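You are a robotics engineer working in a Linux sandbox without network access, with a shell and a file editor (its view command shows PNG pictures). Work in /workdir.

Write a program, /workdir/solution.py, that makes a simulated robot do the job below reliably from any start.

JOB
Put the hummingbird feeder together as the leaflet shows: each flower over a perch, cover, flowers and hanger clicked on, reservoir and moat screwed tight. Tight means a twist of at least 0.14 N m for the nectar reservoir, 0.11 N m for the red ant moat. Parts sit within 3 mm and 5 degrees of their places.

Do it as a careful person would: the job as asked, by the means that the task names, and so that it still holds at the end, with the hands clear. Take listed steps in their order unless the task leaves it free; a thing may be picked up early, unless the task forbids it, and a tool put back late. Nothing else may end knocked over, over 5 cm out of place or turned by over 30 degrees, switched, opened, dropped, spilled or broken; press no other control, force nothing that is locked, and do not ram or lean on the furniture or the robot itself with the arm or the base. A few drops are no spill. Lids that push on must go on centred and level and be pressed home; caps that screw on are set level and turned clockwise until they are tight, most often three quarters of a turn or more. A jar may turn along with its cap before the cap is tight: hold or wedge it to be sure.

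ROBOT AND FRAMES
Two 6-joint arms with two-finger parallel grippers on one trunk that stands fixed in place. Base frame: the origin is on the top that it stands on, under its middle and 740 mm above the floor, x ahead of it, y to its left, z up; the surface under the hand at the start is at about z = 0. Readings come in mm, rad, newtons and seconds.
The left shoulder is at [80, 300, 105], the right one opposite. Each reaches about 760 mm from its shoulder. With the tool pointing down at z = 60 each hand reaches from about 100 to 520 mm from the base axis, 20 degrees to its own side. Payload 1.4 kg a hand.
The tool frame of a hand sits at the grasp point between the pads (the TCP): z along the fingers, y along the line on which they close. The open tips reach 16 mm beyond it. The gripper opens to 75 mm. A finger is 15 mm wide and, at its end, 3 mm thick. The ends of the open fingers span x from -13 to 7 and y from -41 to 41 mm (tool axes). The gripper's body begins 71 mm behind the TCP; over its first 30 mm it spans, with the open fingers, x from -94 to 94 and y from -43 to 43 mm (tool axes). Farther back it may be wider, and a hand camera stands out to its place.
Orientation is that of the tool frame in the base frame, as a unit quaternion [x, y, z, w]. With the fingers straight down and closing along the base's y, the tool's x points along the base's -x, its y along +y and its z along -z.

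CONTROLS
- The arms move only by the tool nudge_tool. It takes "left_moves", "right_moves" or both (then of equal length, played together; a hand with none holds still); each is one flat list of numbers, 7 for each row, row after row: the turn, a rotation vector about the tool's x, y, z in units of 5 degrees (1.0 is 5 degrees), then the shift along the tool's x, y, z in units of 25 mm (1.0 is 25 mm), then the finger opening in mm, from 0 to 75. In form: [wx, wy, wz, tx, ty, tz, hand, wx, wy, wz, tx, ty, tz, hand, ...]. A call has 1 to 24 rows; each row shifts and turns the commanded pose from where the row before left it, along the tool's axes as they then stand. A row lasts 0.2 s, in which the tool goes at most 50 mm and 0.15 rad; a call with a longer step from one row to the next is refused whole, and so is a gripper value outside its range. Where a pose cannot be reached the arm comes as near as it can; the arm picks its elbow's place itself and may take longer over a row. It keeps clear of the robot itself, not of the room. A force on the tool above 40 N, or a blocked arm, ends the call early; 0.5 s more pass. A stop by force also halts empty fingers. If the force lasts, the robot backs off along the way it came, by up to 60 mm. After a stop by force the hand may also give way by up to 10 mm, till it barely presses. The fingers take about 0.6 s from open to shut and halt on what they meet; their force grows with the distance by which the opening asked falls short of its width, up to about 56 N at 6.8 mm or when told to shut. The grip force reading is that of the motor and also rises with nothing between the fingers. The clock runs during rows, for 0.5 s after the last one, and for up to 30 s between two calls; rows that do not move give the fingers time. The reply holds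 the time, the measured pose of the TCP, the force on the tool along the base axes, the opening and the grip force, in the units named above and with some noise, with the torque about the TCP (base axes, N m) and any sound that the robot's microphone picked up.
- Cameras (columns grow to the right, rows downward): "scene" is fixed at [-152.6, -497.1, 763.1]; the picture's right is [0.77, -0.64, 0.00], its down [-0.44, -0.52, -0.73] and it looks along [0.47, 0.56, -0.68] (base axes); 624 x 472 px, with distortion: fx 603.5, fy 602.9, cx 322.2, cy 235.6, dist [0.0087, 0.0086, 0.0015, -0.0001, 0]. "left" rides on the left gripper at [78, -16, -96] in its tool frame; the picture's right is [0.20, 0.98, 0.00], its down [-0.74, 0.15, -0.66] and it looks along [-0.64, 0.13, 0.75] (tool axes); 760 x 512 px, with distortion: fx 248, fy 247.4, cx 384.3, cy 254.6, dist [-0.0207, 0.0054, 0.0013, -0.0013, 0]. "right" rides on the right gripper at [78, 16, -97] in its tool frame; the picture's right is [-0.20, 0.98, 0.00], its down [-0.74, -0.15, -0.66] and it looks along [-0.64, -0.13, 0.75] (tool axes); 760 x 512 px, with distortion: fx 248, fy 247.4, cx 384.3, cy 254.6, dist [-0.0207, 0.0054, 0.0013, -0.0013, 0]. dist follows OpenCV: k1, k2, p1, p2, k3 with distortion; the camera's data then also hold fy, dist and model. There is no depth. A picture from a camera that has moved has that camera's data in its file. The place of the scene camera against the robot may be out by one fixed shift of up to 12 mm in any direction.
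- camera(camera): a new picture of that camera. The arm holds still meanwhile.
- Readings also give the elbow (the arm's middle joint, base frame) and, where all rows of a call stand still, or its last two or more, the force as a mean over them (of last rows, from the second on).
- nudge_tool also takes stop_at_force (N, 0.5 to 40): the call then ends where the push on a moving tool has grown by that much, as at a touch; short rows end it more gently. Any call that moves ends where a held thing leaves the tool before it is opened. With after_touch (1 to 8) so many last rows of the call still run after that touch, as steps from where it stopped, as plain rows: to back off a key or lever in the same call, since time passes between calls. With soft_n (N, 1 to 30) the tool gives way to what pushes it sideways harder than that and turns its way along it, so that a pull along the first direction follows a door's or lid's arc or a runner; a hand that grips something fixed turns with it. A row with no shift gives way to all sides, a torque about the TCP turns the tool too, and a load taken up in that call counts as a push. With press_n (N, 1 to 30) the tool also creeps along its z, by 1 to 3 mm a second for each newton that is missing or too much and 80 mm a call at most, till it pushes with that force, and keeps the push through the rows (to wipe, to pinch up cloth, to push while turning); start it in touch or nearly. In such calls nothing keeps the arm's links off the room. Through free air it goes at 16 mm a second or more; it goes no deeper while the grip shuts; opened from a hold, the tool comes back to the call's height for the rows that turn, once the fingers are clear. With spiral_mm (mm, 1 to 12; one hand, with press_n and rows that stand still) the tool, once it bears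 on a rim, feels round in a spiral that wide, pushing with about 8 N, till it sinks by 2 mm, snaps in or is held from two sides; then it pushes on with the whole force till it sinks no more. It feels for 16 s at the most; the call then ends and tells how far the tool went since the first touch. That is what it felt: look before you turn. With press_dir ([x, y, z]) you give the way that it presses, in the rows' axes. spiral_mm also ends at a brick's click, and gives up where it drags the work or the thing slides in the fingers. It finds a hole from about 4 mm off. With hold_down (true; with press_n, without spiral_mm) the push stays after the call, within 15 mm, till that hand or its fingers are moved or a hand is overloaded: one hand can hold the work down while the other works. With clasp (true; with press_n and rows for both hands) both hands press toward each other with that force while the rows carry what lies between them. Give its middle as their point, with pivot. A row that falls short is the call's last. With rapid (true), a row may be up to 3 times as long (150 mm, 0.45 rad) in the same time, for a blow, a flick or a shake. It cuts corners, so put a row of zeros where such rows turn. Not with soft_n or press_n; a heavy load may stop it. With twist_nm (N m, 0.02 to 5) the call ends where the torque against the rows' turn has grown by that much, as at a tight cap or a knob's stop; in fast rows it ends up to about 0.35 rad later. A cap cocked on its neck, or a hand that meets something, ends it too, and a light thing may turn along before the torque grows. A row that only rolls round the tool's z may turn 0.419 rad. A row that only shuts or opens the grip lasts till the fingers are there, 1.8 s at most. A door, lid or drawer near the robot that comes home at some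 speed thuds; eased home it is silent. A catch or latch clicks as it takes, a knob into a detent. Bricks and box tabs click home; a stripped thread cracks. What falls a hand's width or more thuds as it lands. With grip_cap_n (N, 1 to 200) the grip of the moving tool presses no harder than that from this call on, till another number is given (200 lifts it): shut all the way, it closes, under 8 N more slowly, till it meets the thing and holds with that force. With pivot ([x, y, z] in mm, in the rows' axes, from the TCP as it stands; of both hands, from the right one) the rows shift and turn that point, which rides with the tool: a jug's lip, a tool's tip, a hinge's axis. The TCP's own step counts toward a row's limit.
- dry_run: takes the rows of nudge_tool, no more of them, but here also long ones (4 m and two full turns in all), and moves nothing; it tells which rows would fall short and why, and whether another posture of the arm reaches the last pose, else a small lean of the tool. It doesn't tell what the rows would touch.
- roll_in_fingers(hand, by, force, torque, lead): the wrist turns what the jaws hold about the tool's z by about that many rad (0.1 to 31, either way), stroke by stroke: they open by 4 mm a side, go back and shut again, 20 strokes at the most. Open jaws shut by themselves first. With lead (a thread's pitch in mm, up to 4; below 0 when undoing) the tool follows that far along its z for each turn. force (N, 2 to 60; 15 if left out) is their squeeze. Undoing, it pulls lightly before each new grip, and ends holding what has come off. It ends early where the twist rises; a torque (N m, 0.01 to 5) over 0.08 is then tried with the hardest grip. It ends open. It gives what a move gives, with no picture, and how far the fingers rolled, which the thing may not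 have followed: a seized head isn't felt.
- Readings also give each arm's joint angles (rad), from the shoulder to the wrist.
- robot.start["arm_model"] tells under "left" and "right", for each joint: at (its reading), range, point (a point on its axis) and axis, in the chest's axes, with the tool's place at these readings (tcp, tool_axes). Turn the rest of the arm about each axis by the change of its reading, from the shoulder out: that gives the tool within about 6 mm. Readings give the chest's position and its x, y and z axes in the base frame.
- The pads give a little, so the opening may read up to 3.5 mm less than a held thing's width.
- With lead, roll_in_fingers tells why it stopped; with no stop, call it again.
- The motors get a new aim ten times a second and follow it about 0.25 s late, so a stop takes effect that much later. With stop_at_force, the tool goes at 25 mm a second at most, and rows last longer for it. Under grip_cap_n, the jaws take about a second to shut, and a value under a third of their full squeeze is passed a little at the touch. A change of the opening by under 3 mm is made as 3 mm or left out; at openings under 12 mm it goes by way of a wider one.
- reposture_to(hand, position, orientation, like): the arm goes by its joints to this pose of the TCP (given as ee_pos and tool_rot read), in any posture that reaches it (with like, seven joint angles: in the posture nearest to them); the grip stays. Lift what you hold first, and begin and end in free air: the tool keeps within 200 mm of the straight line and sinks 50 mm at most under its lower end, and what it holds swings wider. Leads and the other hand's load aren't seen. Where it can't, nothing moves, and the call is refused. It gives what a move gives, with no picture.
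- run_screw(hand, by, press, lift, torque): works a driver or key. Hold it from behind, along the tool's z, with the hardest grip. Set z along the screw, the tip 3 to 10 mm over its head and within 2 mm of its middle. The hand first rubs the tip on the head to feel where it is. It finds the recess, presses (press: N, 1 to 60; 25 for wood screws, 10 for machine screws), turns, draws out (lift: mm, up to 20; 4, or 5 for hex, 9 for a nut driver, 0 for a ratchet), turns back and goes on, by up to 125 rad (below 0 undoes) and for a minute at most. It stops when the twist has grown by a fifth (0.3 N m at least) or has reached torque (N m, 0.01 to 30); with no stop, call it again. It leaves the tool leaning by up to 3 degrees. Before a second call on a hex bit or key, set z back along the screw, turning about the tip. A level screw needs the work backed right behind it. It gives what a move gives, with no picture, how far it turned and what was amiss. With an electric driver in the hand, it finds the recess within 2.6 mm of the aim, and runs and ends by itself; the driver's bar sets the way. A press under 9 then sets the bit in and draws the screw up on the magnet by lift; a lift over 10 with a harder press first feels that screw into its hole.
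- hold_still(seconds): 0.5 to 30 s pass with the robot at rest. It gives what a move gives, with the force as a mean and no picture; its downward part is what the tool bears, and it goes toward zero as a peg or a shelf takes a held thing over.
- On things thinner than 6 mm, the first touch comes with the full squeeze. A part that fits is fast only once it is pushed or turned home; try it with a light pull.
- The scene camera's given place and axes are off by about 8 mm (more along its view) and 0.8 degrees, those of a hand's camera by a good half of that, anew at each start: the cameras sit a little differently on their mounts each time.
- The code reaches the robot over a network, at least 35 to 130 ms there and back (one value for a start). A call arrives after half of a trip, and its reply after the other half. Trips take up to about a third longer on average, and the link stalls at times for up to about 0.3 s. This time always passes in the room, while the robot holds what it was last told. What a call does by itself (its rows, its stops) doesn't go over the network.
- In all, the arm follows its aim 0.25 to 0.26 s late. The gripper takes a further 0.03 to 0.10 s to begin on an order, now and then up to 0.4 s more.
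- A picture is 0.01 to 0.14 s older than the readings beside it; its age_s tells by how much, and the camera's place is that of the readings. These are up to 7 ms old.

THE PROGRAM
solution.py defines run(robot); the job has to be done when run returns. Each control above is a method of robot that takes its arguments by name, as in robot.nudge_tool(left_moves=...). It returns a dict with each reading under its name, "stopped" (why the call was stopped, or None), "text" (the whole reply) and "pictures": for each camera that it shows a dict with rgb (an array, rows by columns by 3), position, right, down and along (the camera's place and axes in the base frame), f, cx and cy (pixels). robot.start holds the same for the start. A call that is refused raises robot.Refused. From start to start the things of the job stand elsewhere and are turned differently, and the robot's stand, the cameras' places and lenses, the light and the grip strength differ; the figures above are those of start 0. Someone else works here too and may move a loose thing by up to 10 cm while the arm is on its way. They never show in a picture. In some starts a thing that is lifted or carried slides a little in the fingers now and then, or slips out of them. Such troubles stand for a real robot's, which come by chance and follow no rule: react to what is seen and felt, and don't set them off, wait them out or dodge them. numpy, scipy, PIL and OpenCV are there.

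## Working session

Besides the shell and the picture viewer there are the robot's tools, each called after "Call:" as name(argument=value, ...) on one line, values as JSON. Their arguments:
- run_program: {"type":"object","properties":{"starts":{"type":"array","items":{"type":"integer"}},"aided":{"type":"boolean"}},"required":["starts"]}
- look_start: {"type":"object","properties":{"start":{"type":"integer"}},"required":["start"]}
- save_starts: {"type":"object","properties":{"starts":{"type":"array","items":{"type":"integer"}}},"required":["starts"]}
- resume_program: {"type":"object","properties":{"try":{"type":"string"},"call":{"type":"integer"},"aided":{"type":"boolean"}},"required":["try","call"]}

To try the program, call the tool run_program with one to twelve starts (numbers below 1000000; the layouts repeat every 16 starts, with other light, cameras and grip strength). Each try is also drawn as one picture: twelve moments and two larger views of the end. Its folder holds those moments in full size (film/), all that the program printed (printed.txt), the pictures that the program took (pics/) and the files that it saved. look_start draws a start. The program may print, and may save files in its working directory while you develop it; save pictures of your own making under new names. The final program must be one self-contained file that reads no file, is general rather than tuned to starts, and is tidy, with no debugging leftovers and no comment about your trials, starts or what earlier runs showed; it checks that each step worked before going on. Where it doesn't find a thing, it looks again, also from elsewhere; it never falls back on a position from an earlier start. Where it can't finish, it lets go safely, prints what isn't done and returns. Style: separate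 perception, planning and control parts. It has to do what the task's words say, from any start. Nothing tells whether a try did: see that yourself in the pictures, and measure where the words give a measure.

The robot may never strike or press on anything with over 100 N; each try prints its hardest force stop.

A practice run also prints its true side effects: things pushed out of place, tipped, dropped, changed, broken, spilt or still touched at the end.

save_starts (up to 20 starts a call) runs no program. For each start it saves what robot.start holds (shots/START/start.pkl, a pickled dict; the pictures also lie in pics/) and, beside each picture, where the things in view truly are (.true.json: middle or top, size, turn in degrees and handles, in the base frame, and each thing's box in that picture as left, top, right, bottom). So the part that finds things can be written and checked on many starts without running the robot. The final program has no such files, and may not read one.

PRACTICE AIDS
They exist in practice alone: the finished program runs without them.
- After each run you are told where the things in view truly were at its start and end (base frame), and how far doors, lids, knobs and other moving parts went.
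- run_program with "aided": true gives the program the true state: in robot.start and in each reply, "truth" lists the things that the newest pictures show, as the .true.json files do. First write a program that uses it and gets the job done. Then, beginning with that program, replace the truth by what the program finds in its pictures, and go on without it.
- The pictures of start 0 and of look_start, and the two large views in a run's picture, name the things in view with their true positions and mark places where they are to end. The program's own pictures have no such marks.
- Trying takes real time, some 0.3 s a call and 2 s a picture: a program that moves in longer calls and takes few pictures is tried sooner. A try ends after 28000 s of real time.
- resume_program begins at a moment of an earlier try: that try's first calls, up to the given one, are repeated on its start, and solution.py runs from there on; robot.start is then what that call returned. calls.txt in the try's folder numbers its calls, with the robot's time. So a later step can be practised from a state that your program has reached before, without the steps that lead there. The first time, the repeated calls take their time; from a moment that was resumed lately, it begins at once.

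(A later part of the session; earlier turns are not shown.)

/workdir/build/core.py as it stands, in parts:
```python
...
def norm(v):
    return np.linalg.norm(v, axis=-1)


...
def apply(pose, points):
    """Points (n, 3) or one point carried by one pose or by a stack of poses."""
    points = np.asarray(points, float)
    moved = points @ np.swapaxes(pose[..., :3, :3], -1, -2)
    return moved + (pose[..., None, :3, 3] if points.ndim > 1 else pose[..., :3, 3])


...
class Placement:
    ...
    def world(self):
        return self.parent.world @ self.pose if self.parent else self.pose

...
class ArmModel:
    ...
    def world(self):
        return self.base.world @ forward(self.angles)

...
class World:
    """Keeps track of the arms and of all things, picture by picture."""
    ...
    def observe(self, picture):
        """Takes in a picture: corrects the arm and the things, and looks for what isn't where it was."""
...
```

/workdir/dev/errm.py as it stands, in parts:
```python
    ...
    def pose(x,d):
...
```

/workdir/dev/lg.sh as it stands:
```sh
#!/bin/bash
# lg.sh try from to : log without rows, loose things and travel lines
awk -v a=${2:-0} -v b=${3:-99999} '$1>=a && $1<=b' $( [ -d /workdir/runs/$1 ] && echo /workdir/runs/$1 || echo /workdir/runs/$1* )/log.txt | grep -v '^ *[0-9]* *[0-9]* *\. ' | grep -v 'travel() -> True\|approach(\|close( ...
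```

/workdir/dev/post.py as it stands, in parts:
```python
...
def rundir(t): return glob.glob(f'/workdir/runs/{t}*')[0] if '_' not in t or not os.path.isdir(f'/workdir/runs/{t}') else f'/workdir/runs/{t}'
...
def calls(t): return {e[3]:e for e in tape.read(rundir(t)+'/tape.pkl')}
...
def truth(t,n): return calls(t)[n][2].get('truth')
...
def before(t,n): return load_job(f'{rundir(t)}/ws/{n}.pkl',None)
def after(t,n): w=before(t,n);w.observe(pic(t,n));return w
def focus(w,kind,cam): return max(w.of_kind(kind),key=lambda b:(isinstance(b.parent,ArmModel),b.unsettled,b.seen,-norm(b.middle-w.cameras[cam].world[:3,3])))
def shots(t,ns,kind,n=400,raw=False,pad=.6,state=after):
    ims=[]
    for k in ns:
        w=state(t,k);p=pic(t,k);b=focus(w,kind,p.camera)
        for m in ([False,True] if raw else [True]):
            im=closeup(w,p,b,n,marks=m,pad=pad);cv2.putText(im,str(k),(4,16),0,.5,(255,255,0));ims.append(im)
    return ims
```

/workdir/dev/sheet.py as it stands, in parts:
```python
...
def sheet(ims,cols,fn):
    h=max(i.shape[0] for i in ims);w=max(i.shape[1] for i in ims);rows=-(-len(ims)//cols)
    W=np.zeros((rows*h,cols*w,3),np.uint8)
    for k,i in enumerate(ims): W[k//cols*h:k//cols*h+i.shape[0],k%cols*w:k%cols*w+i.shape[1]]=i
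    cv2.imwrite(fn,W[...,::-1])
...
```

```bash
cd /workdir; sed -n '/^class Fit/,$p' src/50_filter.py src/45_search.py src/40_edges.py | head -5; grep -n "fit_outlines\|class .*Fit\|SUPPORTED *=" src/*.py | head; sed -n '/^def fit_outlines/,/^    return/p' src/*.py; sed -n '/^class ArmModel/,$p' src/50_filter.py
```

```text
class Fit:
    """Poses of some solids in the camera frame, measured on their outlines."""
    poses: list
    rows: np.ndarray      # whitened weights on the stacked twists of the poses
    offsets: np.ndarray   # what is left of the whitened misfit at these poses
src/50_filter.py:139:SUPPORTED = 0.62  # share of a silhouette that has to lie on edges
src/50_filter.py:151:class Fit:
src/50_filter.py:188:def fit_outlines(view, solids, kinds, indices, prior, reach):
src/55_world.py:206:            fit = fit_outlines(view, solids, view.kinds, [index], 9 * jacobian @ self.belief.cov @ jacobian.T, reach)
src/55_world.py:256:        return fit_outlines(view, solids, view.kinds, [view.bodies.index(member) for member in members], prior, reach)
src/55_world.py:342:        return fit_outlines(view, solids, [view.kinds[index] for index in kept] + [sighting.kind], [len(kept)], prior,
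def fit_outlines(view, solids, kinds, indices, prior, reach):
    """Fits some of the solids to the picture's edges, under a prior covariance on their stacked twists."""
    solids, starts, size = list(solids), [solids[index][1] for index in indices], 6 * len(indices)
    twists, support, detail = np.zeros(size), np.zeros(len(indices)), np.zeros(len(indices))
    reaches = np.r_[reach, np.round(np.geomspace(reach, 2, 5))]
    for step, reach in enumerate(reaches):
        for index, start, twist in zip(indices, starts, twists.reshape(-1, 6)):
            solids[index] = solids[index][0], start @ from_twist(twist)
        if step % 4 == 0:
            outlines = [visible_outline(view, solids, index, kinds) for index in indices]
        information, pull = np.zeros((size, size)), np.zeros(size)
        for k, (index, (outline, contrasts)) in enumerate(zip(indices, outlines)):
            if len(outline) >= 12:
                own = slice(6 * k, 6 * k + 6)
                information[own, own], pull[own], on_edge = edge_equations(
                    view.picture, solids[index][1], outline, contrasts, reach)
                outer = contrasts.any(1)
                support[k], detail[k] = (on_edge[outer].sum() + 3 * on_edge.mean()) / (outer.sum() + 3), on_edge.mean()
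        twists = prior @ np.linalg.solve(np.eye(size) + information @ prior, pull + information @ twists)
    rows, offsets = np.zeros((size, size)), np.zeros(size)
    for k, index in enumerate(indices):
        (shape, pose), own = solids[index], slice(6 * k, 6 * k + 6)
        sight = apply(pose, shape.middle) @ pose[:3, :3]
        blur = 0.1 + 0.002 * shape.radius + 0.25 * norm(sight) / view.picture.focal[0]
        floor = spread_about(np.eye(4), shift(shape.middle), [blur / shape.radius + 0.002] * 3 + [blur] * 3)
        floor[3:, 3:] += np.outer(sight, sight) * (0.6 * blur / shape.radius) ** 2
        limited = np.linalg.solve(np.eye(6) + information[own, own] @ floor, np.c_[information[own, own], pull[own]])
        values, vectors = np.linalg.eigh((limited[:, :6] + limited[:, :6].T) / 2)
        roots = np.sqrt(values.clip(1e-9)) * (support[k] > SUPPORTED)
        rows[own, own], offsets[own] = roots[:, None] * vectors.T, vectors.T @ limited[:, 6] * roots / values.clip(1e-9)
    return Fit([solids[index][1] for index in indices], rows, offsets, support, detail)
class ArmModel:
    """Turns motor readings into the true place of an arm. Like a placement, it stands for the tool."""
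    SLOP = np.array([0.06, 0.06, 0.08, 0.15, 0.15, 0.15]) * DEG

    def __init__(self, belief, side, start):
        self.side, self.motors, self.width = side, read_joints(side, start), start[side + "_grip_width"]
        self.base = Placement(belief, nominal_base(side), variances([0.8 * DEG] * 3, [7, 7, 5]))
        self.offsets, self.slop = np.zeros(6), np.zeros(6)
        self.compliance = np.array([0.05, 0.05, 0.15, 0.6, 1.2, 1.2]) * DEG
        belief.add(self, variances(np.array([1.5, 1.5, 1.5, 2.5, 2.5, 3.5]) * DEG,
                                   np.array([0, 0.06, 0.15, 0.4, 0.6, 0]) * DEG, self.SLOP))
        self.slop_span = slice(self.span.stop - 6, self.span.stop)

    def correct(self, step):
        self.offsets, self.compliance, self.slop = (self.offsets, self.compliance, self.slop) + step.reshape(3, 6)

    def move_to(self, motors):
        """What the model leaves unexplained changes as the joints move."""
        keep = np.exp(-norm(motors - self.motors) / 0.6)
        self.belief.loosen(self.slop_span, variances(self.SLOP) * (1 - keep ** 2), keep)
        self.motors, self.slop = motors, self.slop * keep

    def errors(self, angles):
        return self.offsets + self.slop + self.compliance * gravity_torques(angles)

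    def motors_for(self, angles):
        return angles - self.errors(angles - self.errors(angles))

    @property
    def angles(self):
        return self.motors + self.errors(self.motors)

    @property
    def world(self):
        return self.base.world @ forward(self.angles)

    def jacobian(self):
        frames = link_frames(self.angles)
        to_tool = adjoint(inverse(frames[6]))
        rows, twists = to_tool @ self.base.jacobian(), to_tool @ joint_twists(frames)
        rows[:, self.span] = np.c_[twists, twists * gravity_torques(self.motors), twists]
        return rows

    def spheres(self, angles=None, fingers=False):
        """Spheres over the links and the hand, as the arm stands or at other angles."""
        frames = self.base.world @ link_frames(self.angles if angles is None else angles)
        hand = hand_spheres(self.side, round(self.width))[0 if fingers else FINGER_SPHERES:]
        return np.r_[np.c_[link_spheres(frames)], np.c_[apply(frames[6], hand[:, :3]), hand[:, 3]]]


SUPPORTED = 0.62  # share of a silhouette that has to lie on edges
# Colours in Lab, for the step to expect across an edge.
LAB = {RED: (45, 55, 35), PINK: (70, 14, 4), YELLOW: (80, -10, 70), GREEN: (45, -32, 22), WHITE: (90, 0, 1),
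       BLACK: (15, 0, 0), TAN: (62, 8, 28), CREAM: (80, 1, 5), None: (62, 0, -1)}


def contrast(inside, outside):
    step = np.subtract(LAB[outside], LAB[inside]) * [0.3, 1, 1]
    return step / norm(step) if norm(step) > 3 else np.zeros(3)


@dataclass
class Fit:
    """Poses of some solids in the camera frame, measured on their outlines."""
    poses: list
    rows: np.ndarray      # whitened weights on the stacked twists of the poses
    offsets: np.ndarray   # what is left of the whitened misfit at these poses
    support: np.ndarray   # for each solid, the share of its silhouette that lies on edges
    detail: np.ndarray    # the same for all its edges, inner ones included


def visible_outline(view, solids, index, kinds):
    """A solid's outline clear of the arms, and the colour step to expect across each point."""
    outline = trace(view.picture, solids, index)
    points = apply(solids[index][1], outline.points)
    outline = outline[sphere_depths(points[:, :2] / points[:, 2:], *view.spheres) > points[:, 2]]
    if kinds[index] is None:
        outline = outline[outline.behind < 0]
    colours = kinds[index].colour_at(outline.points) if kinds[index] else np.full(len(outline), BLACK)
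    beyond = [kind.colours[len(kind.colours) // 2] if kind else BLACK for kind in kinds] + [None]
    steps = {(colour, other): contrast(colour, beyond[other]) * (other != index)
             for colour, other in set(zip(colours, outline.behind))}
    return outline, np.array([steps[pair] for pair in zip(colours, outline.behind)]).reshape(-1, 3)


def edge_equations(picture, pose, outline, contrasts, reach):
    """Normal equations for the twist that lays an outline on the edges, and which points lie there."""
    points = apply(pose, outline.points)
    scale = picture.focal[0] / np.median(points[:, Z])
    offsets, strengths = find_edges(picture, picture.pixels(points), outline.normals, contrasts, reach)
    outer = contrasts.any(1)
    weights = ramp(strengths, 1, 7) / (1 + (offsets / max(reach / 3, 0.6)) ** 2) * np.where(outer, 1, 0.6)
    weights *= min(0.35, 40 / len(outline)) / (0.4 ** 2 + (0.15 * scale) ** 2)
    rows = np.c_[edge_jacobian(picture, pose, outline), outer, offsets]
    normal = rows.T @ (rows * weights[:, None])
    normal -= np.outer(normal[6], normal[6]) / (normal[6, 6] + 0.35 ** -2)
    return normal[:6, :6], normal[:6, 7], (abs(offsets) < 1 + 0.3 * scale) & (strengths > 2)


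def fit_outlines(view, solids, kinds, indices, prior, reach):
    """Fits some of the solids to the picture's edges, under a prior covariance on their stacked twists."""
    solids, starts, size = list(solids), [solids[index][1] for index in indices], 6 * len(indices)
    twists, support, detail = np.zeros(size), np.zeros(len(indices)), np.zeros(len(indices))
    reaches = np.r_[reach, np.round(np.geomspace(reach, 2, 5))]
    for step, reach in enumerate(reaches):
        for index, start, twist in zip(indices, starts, twists.reshape(-1, 6)):
            solids[index] = solids[index][0], start @ from_twist(twist)
        if step % 4 == 0:
            outlines = [visible_outline(view, solids, index, kinds) for index in indices]
        information, pull = np.zeros((size, size)), np.zeros(size)
        for k, (index, (outline, contrasts)) in enumerate(zip(indices, outlines)):
            if len(outline) >= 12:
                own = slice(6 * k, 6 * k + 6)
                information[own, own], pull[own], on_edge = edge_equations(
                    view.picture, solids[index][1], outline, contrasts, reach)
                outer = contrasts.any(1)
                support[k], detail[k] = (on_edge[outer].sum() + 3 * on_edge.mean()) / (outer.sum() + 3), on_edge.mean()
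        twists = prior @ np.linalg.solve(np.eye(size) + information @ prior, pull + information @ twists)
    rows, offsets = np.zeros((size, size)), np.zeros(size)
    for k, index in enumerate(indices):
        (shape, pose), own = solids[index], slice(6 * k, 6 * k + 6)
        sight = apply(pose, shape.middle) @ pose[:3, :3]
        blur = 0.1 + 0.002 * shape.radius + 0.25 * norm(sight) / view.picture.focal[0]
        floor = spread_about(np.eye(4), shift(shape.middle), [blur / shape.radius + 0.002] * 3 + [blur] * 3)
        floor[3:, 3:] += np.outer(sight, sight) * (0.6 * blur / shape.radius) ** 2
        limited = np.linalg.solve(np.eye(6) + information[own, own] @ floor, np.c_[information[own, own], pull[own]])
        values, vectors = np.linalg.eigh((limited[:, :6] + limited[:, :6].T) / 2)
        roots = np.sqrt(values.clip(1e-9)) * (support[k] > SUPPORTED)
        rows[own, own], offsets[own] = roots[:, None] * vectors.T, vectors.T @ limited[:, 6] * roots / values.clip(1e-9)
    return Fit([solids[index][1] for index in indices], rows, offsets, support, detail)
```

```bash
cd /workdir; bash dev/lg.sh 050_start1 146 175; dev/pp <<'E'
t='050_start1'
ns=[n for n in range(148,175) if n in calls(t) and calls(t)[n][0]=='camera'][:4]
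ims=shots(t,ns,PERCH,300,raw=True)
sheet(ims,4,'/tmp/s.png')
for n in ns:
  for w in (before(t,n),after(t,n)):
    b=focus(w,PERCH,calls(t)[n][1]['camera']);tr=[x for x in truth(t,n) if x['name']=='green perch']
    x=min(tr,key=lambda x:norm(np.array(x['centre'])-b.middle))
    print(n,b.seen,b.pose[:3,3].round(1),b.middle,b.world[:3,2].round(3)*57.3,x['centre'],x['tilt'])
E
```

```text
147 LOOK right 
147 pick() -> [left tilt10 at[161 -101 21] c0.5 b[] gNone] 
153 LOOK left 
157 LOOK left perH[3.1 -0.5 4.8] 
157 put_on(perch perch@[151 -100 46] [left tilt4 at[351 91 19] c0.6 b[] g0])
162 LOOK left perH[-1.9 -2.3 5.7] bafF! 
164 LOOK right perH[-1.8 -1.9 4.8] 
164 SETBACK the perch or the feeder has shifted
164 PRINT Trying again: the perch or the feeder has shifted.
164 == CK a perch
164 put_on(perch perch@[357 97 48] [left tilt4 at[351 92 18] c0.7 b[] g0])
168 LOOK left perH[-2.8 -2.4 5.5] bafF! 
168 SETBACK the perch or the feeder has shifted
168 PRINT Trying again: the perch or the feeder has shifted.
168 == CK a perch
168 put_on(perch perch@[358 98 45] [left tilt4 at[351 92 18] c0.7 b[] g0])
170 LOOK left perH[-2.5 -2 6 ] bafF! 
170 SETBACK the perch or the feeder has shifted
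170 PRINT Trying again: the perch or the feeder has shifted.
170 == CK a perch
170 put_on(perch perch@[358 98 47] [left tilt4 at[351 93 18] c0.7 b[] g0])
172 LOOK left perH[-2.3 -2.9 6.3] bafF! 
172 SETBACK the perch or the feeder has shifted
172 PRINT Trying again: the perch or the feeder has shifted.
172 == CK a perch
172 put_on(perch perch@[359 99 49] [left tilt4 at[351 93 18] c0.7 b[] g0])
174 LOOK left perH[-2.9 -2.6 6.5] bafF! 
174 SETBACK the perch or the feeder has shifted
174 PRINT Trying again: the perch or the feeder has shifted.
174 == CK a perch
174 put_on(perch perch@[357 100 46] [left tilt3 at[351 93 18] c0.7 b[] g0])
153 True [ 162.8 -101.     0. ] [ 149.5 -101.     9.5] [-0.   0.1 57.3] [152.0, -102.0, 10.0] 0
153 True [ 162.9 -101.    -0. ] [ 149.6 -101.     9.5] [ 0.1  0.1 57.3] [152.0, -102.0, 10.0] 0
157 True [-3.5  0.  19.5] [ 148.  -101.    41.6] [ 0.1 -0.2 57.3] [152.0, -103.0, 41.0] 0
157 True [ 1.7 -0.8 14.5] [ 151.3 -100.4   45.8] [-5.7 -1.3 57. ] [152.0, -103.0, 41.0] 0
162 True [ 1.7 -0.8 14.5] [357.8  97.5  47.1] [ 0.2  0.  57.3] [363.0, 96.0, 43.0] 6
162 True [ 2.8 -1.  13. ] [357.1  97.   48.7] [ 0.7  0.3 57.3] [363.0, 96.0, 43.0] 6
164 True [ 2.8 -1.  13. ] [357.1  97.   48.6] [ 0.7  0.3 57.3] [363.0, 96.0, 43.0] 6
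164 True [ 2.3 -0.8 13.9] [357.2  97.3  47.7] [ 0.6 -0.3 57.3] [363.0, 96.0, 43.0] 6
```

View /tmp/s.png

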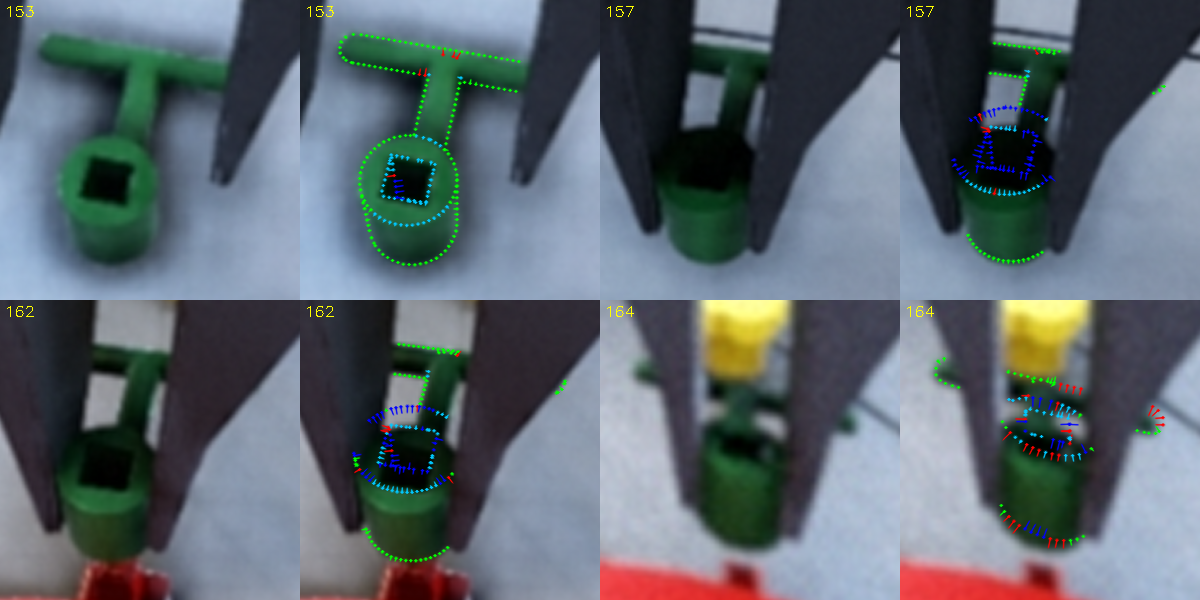

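```bash
cd /workdir; bash dev/lg.sh 050_start9 628 725 | cut -c1-110 | grep -v "== CK"; dev/pp <<'E'
import sys
for t in ('050_start1','050_start3','050_start9','050_start11'):
  for f in sorted(glob.glob(rundir(t)+'/ws/*.pkl'),key=lambda f:int(os.path.basename(f)[:-4])):
    n=int(os.path.basename(f)[:-4]);w=before(t,n);p=pic(t,n)
    held=[b for b in w.bodies if isinstance(b.parent,ArmModel)]
    if not held or p.camera=='scene': continue
    b=held[0];fg=World.fit_group
    def g(self,view,root,members,motion=np.eye(4)):
        f=fg(self,view,root,members,motion)
        if root is b and np.allclose(motion,np.eye(4)):
            b.play=lambda:np.zeros((6,6));f0=fg(self,view,root,members);del b.play
            d=norm(apply(f.poses[0],b.kind.shape.middle)-apply(f0.poses[0],b.kind.shape.middle))
            if d>1.5: print(t[4:],n,b.kind.name,p.camera==b.parent.side,'d%.1f'%d,'wide %.2f %.2f narrow %.2f %.2f'%(f.support[0],f.detail[0],f0.support[0],f0.detail[0]))
            raise Stop
        return f
    World.fit_group=g
    try: w.observe(p)
    except Stop: pass
    World.fit_group=fg
E
```

```text
629 LOOK left moaF~[0.6 -0.1 -0.9] 
629 examine(moat moat@[326 77 190]) -> True 
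629 pick() -> [left tilt32 at[602 439 24] c9.4 b[] gNone] 
632 LOOK left 
632 make_out(hanger@[629 421 9])
635 LOOK left 
635 SETBACK the hanger didn't show plainly
635 PRINT Trying again: the hanger didn't show plainly.
635 pick() -> [left tilt49 at[599 446 19] c9.8 b[] gNone] 
637 LOOK left 
643 LOOK left hanH[2.9 -2.5 -0.2]
643 set_down(hanger@[630 425 45] [left tilt52 at[271 -87 20] c4.0 b[] gNone])
646 LOOK left hanH[-5.1 2.5 -0.9]
648 lower() -> 3.33 
652 LOOK left 
652 pick() -> [right tilt33 at[286 -110 21] c1.9 b[] gNone] 
655 LOOK right 
658 SETBACK stopped in row 2 (right hand): the held thing left the tool; the commanded pose is now the measure
658 PRINT Trying again: stopped in row 2 (right hand): the held thing left the tool; the commanded pose is now
661 LOOK right 
661 pick() -> [right tilt33 at[287 -113 21] c1.9 b[] gNone] 
663 LOOK right 
669 LOOK right hanH[-3.4 0.9 0.5]
669 put_on(hanger hanger@[293 -123 49] [right tilt68 at[325 66 217] c1.6 b[] g8])
672 LOOK right hanH[0.7 -0.1 -0.5]
674 LOOK left hanH[0.2 -0.2 -0.8]
676 LOOK right hanH[0.6 -0.3 -0.5]
677 LOOK left hanH[0.5 -0.2 -0.6]
683 lower() -> -0.93 
687 LOOK right hanF~[0.7 -3.4 -1.2]
687 examine(hanger hanger@[326 73 229]) -> False 
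687 pick() -> [right tilt59 at[318 69 216] c2.6 b[] gNone] 
690 LOOK right hanF~[0.7 -0.9 -0.8]
695 close() -> False 
695 SETBACK the fingers missed the hanger
695 PRINT Trying again: the fingers missed the hanger.
698 LOOK right hanF~[-0.3 -0.7 -0.4]
698 examine(hanger hanger@[326 76 230]) -> True 
698 press_again(hanger hanger@[326 76 230])
701 LOOK left 
705 press(hanger hanger@[326 77 230])
714 LOOK left hanF~[-0.3 0.8 -0.3] 
714 examine(hanger hanger@[326 77 228]) -> True 
714 make_out(perch@[413 120 14])
716 LOOK left perF~[0.5 -1.9 -0.2] perF-~[1.9 0.4 0.6] perF-~ perF-~[-0.7 -0.4 -0.1] 
716 examine(perch perch@[413 120 14]) -> True 
716 make_out(perch@[282 164 15])
718 LOOK left perF~[1.7 0.3 0.6] perF~[1.9 2.5 0.5] perF-~[-0.6 -0.4 -0.1] 
718 examine(perch perch@[282 164 15]) -> True 
718 examine(perch perch@[238 34 14]) -> True 
718 make_out(perch@[369 -11 14])
720 LOOK right perF~[-0.8 -0.4 0.2] 
720 examine(perch perch@[368 -10 14]) -> True 
720 PRINT The feeder is put together.
start1 157 perch True d4.3 wide 0.71 0.54 narrow 0.79 0.44
start3 147 perch True d1.5 wide 0.67 0.50 narrow 0.74 0.54
start3 157 perch True d4.6 wide 0.60 0.55 narrow 0.70 0.57
start3 163 perch False d1.7 wide 0.69 0.47 narrow 0.78 0.47
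start3 165 perch True d6.9 wide 0.58 0.50 narrow 0.48 0.41
start3 166 perch False d5.8 wide 0.56 0.45 narrow 0.52 0.43
start3 173 perch True d6.8 wide 0.55 0.46 narrow 0.46 0.38
start3 175 perch True d5.4 wide 0.57 0.46 narrow 0.50 0.46
start3 183 perch True d10.3 wide 0.54 0.45 narrow 0.43 0.37
start9 287 flower True d1.7 wide 0.78 0.77 narrow 0.79 0.77
```

```bash
cd /workdir; awk '($1>=655 && $1<=658) || ($1>=691 && $1<=695)' runs/050_start9/log.txt | cut -c1-130 | grep "\. "; dev/pp <<'E'
t='050_start9'
ims=[]
for n in (632,635,655,661,687,690):
    ims+=shots(t,[n],HANGER,260,raw=True,pad=.75)
sheet(ims,6,'/tmp/s.png')
for n in (655,658,661): print([ (x['centre'],x['tilt'],x['yaw']) for x in truth(t,n) or [] if x['name']=='hanger'])
E
```

```text
 656   1398     . r 4r F[-1.2  1.4 -0.8] Tz0.00 w32.9 z59.4
 657   1400     . r 7r F[-1.5 -0.3  0.2] Tz0.02 w32.9 z18.6
 658   1401     . r 3r F[ 0.7 -0.4 -0.1] Tz0.03 w17.3 z18.1 STOP stopped in row 2 (right hand): the held thing left the tool; the 
 691   1461     . r 6r F[-0.2 -3.3 -2.6] Tz0.03 w33.8 z286.0
 692   1463     . r 10r F[1.  3.1 1.2] Tz-0.02 w33.8 z221.8
 693   1465     . r 3r F[-1.4 -1.8 -1.4] Tz-0.04 w33.8 z226.1
 694   1466     . r 3r F[0.1 2.4 1.8] Tz0.00 w33.8 z222.8
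 695   1468     . r 3r F[-0.3 -0.3 -0.3] Tz0.02 w26.6 z222.7
[([290.0, -124.0, 8.0], 101, 33.0)]
[([290.0, -122.0, 8.0], 101, 33.0)]
[([290.0, -122.0, 8.0], 101, 33.0)]
```

View /tmp/s.png

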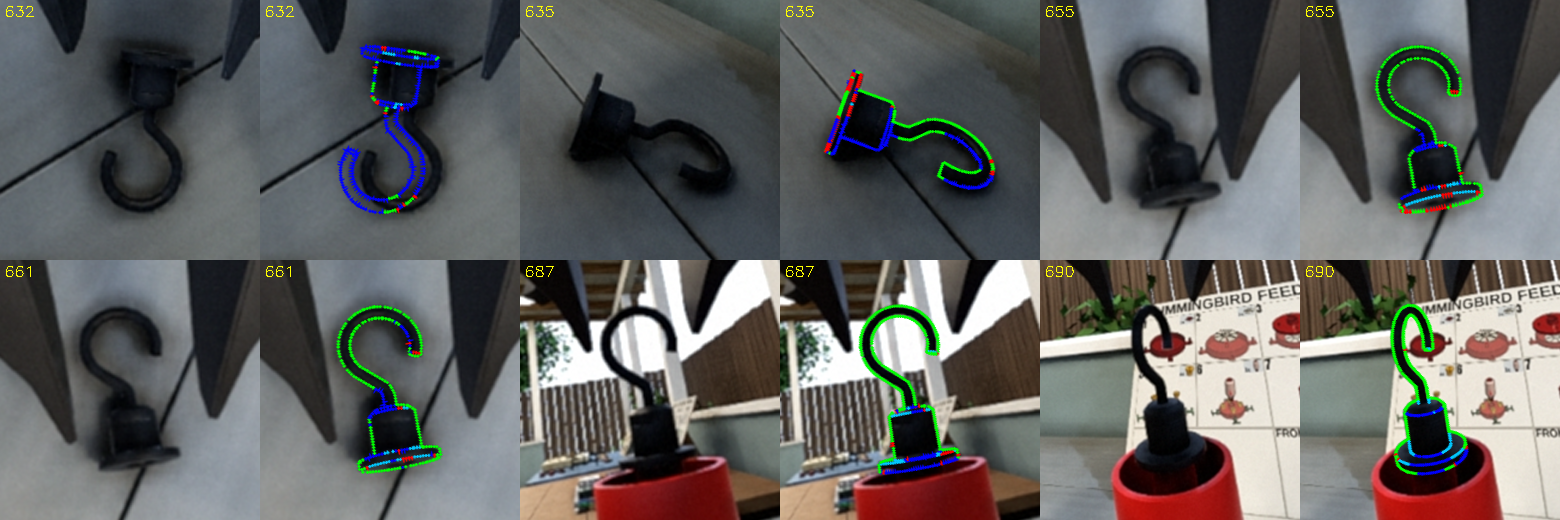

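```bash
cd /workdir; cat runs/0[45]*/log.txt 2>/dev/null | grep -o "HEARD.*" | sort | uniq -c | sort -rn | head; dev/pp <<'E'
for t in ('050_start1','050_start3','050_start9','050_start11'):
    c=calls(t);F=[]
    for n in sorted(c):
        if c[n][0]=='nudge_tool' and n+1 in c and c[n+1][0]=='camera':
            s='left' if 'left_moves' in c[n][1] else 'right';d=c[n][2];F.append(d.get(s+'_mean force',d[s+'_wrist_force']))
    F=np.array(F);print(t,np.percentile(F[:,2],[0,5,50,95,98,100]),np.percentile(norm(F),[50,95,98,100]))
E
```

```text
     23 HEARD snap
050_start1 [-4.2 -2.  -0.1  1.3  1.3  1.5] [1.6 3.2 3.7 4.2]
050_start3 [-3.6 -1.6 -0.4  1.7  5.7  9.7] [ 1.7  4.5  5.9 10.4]
050_start9 [-3.9 -1.8 -0.3  1.3  1.4  1.8] [1.7 3.9 4.7 4.9]
050_start11 [-3.6 -1.9 -0.1  1.5  1.7  1.9] [ 2.   4.5  5.3 12. ]
```

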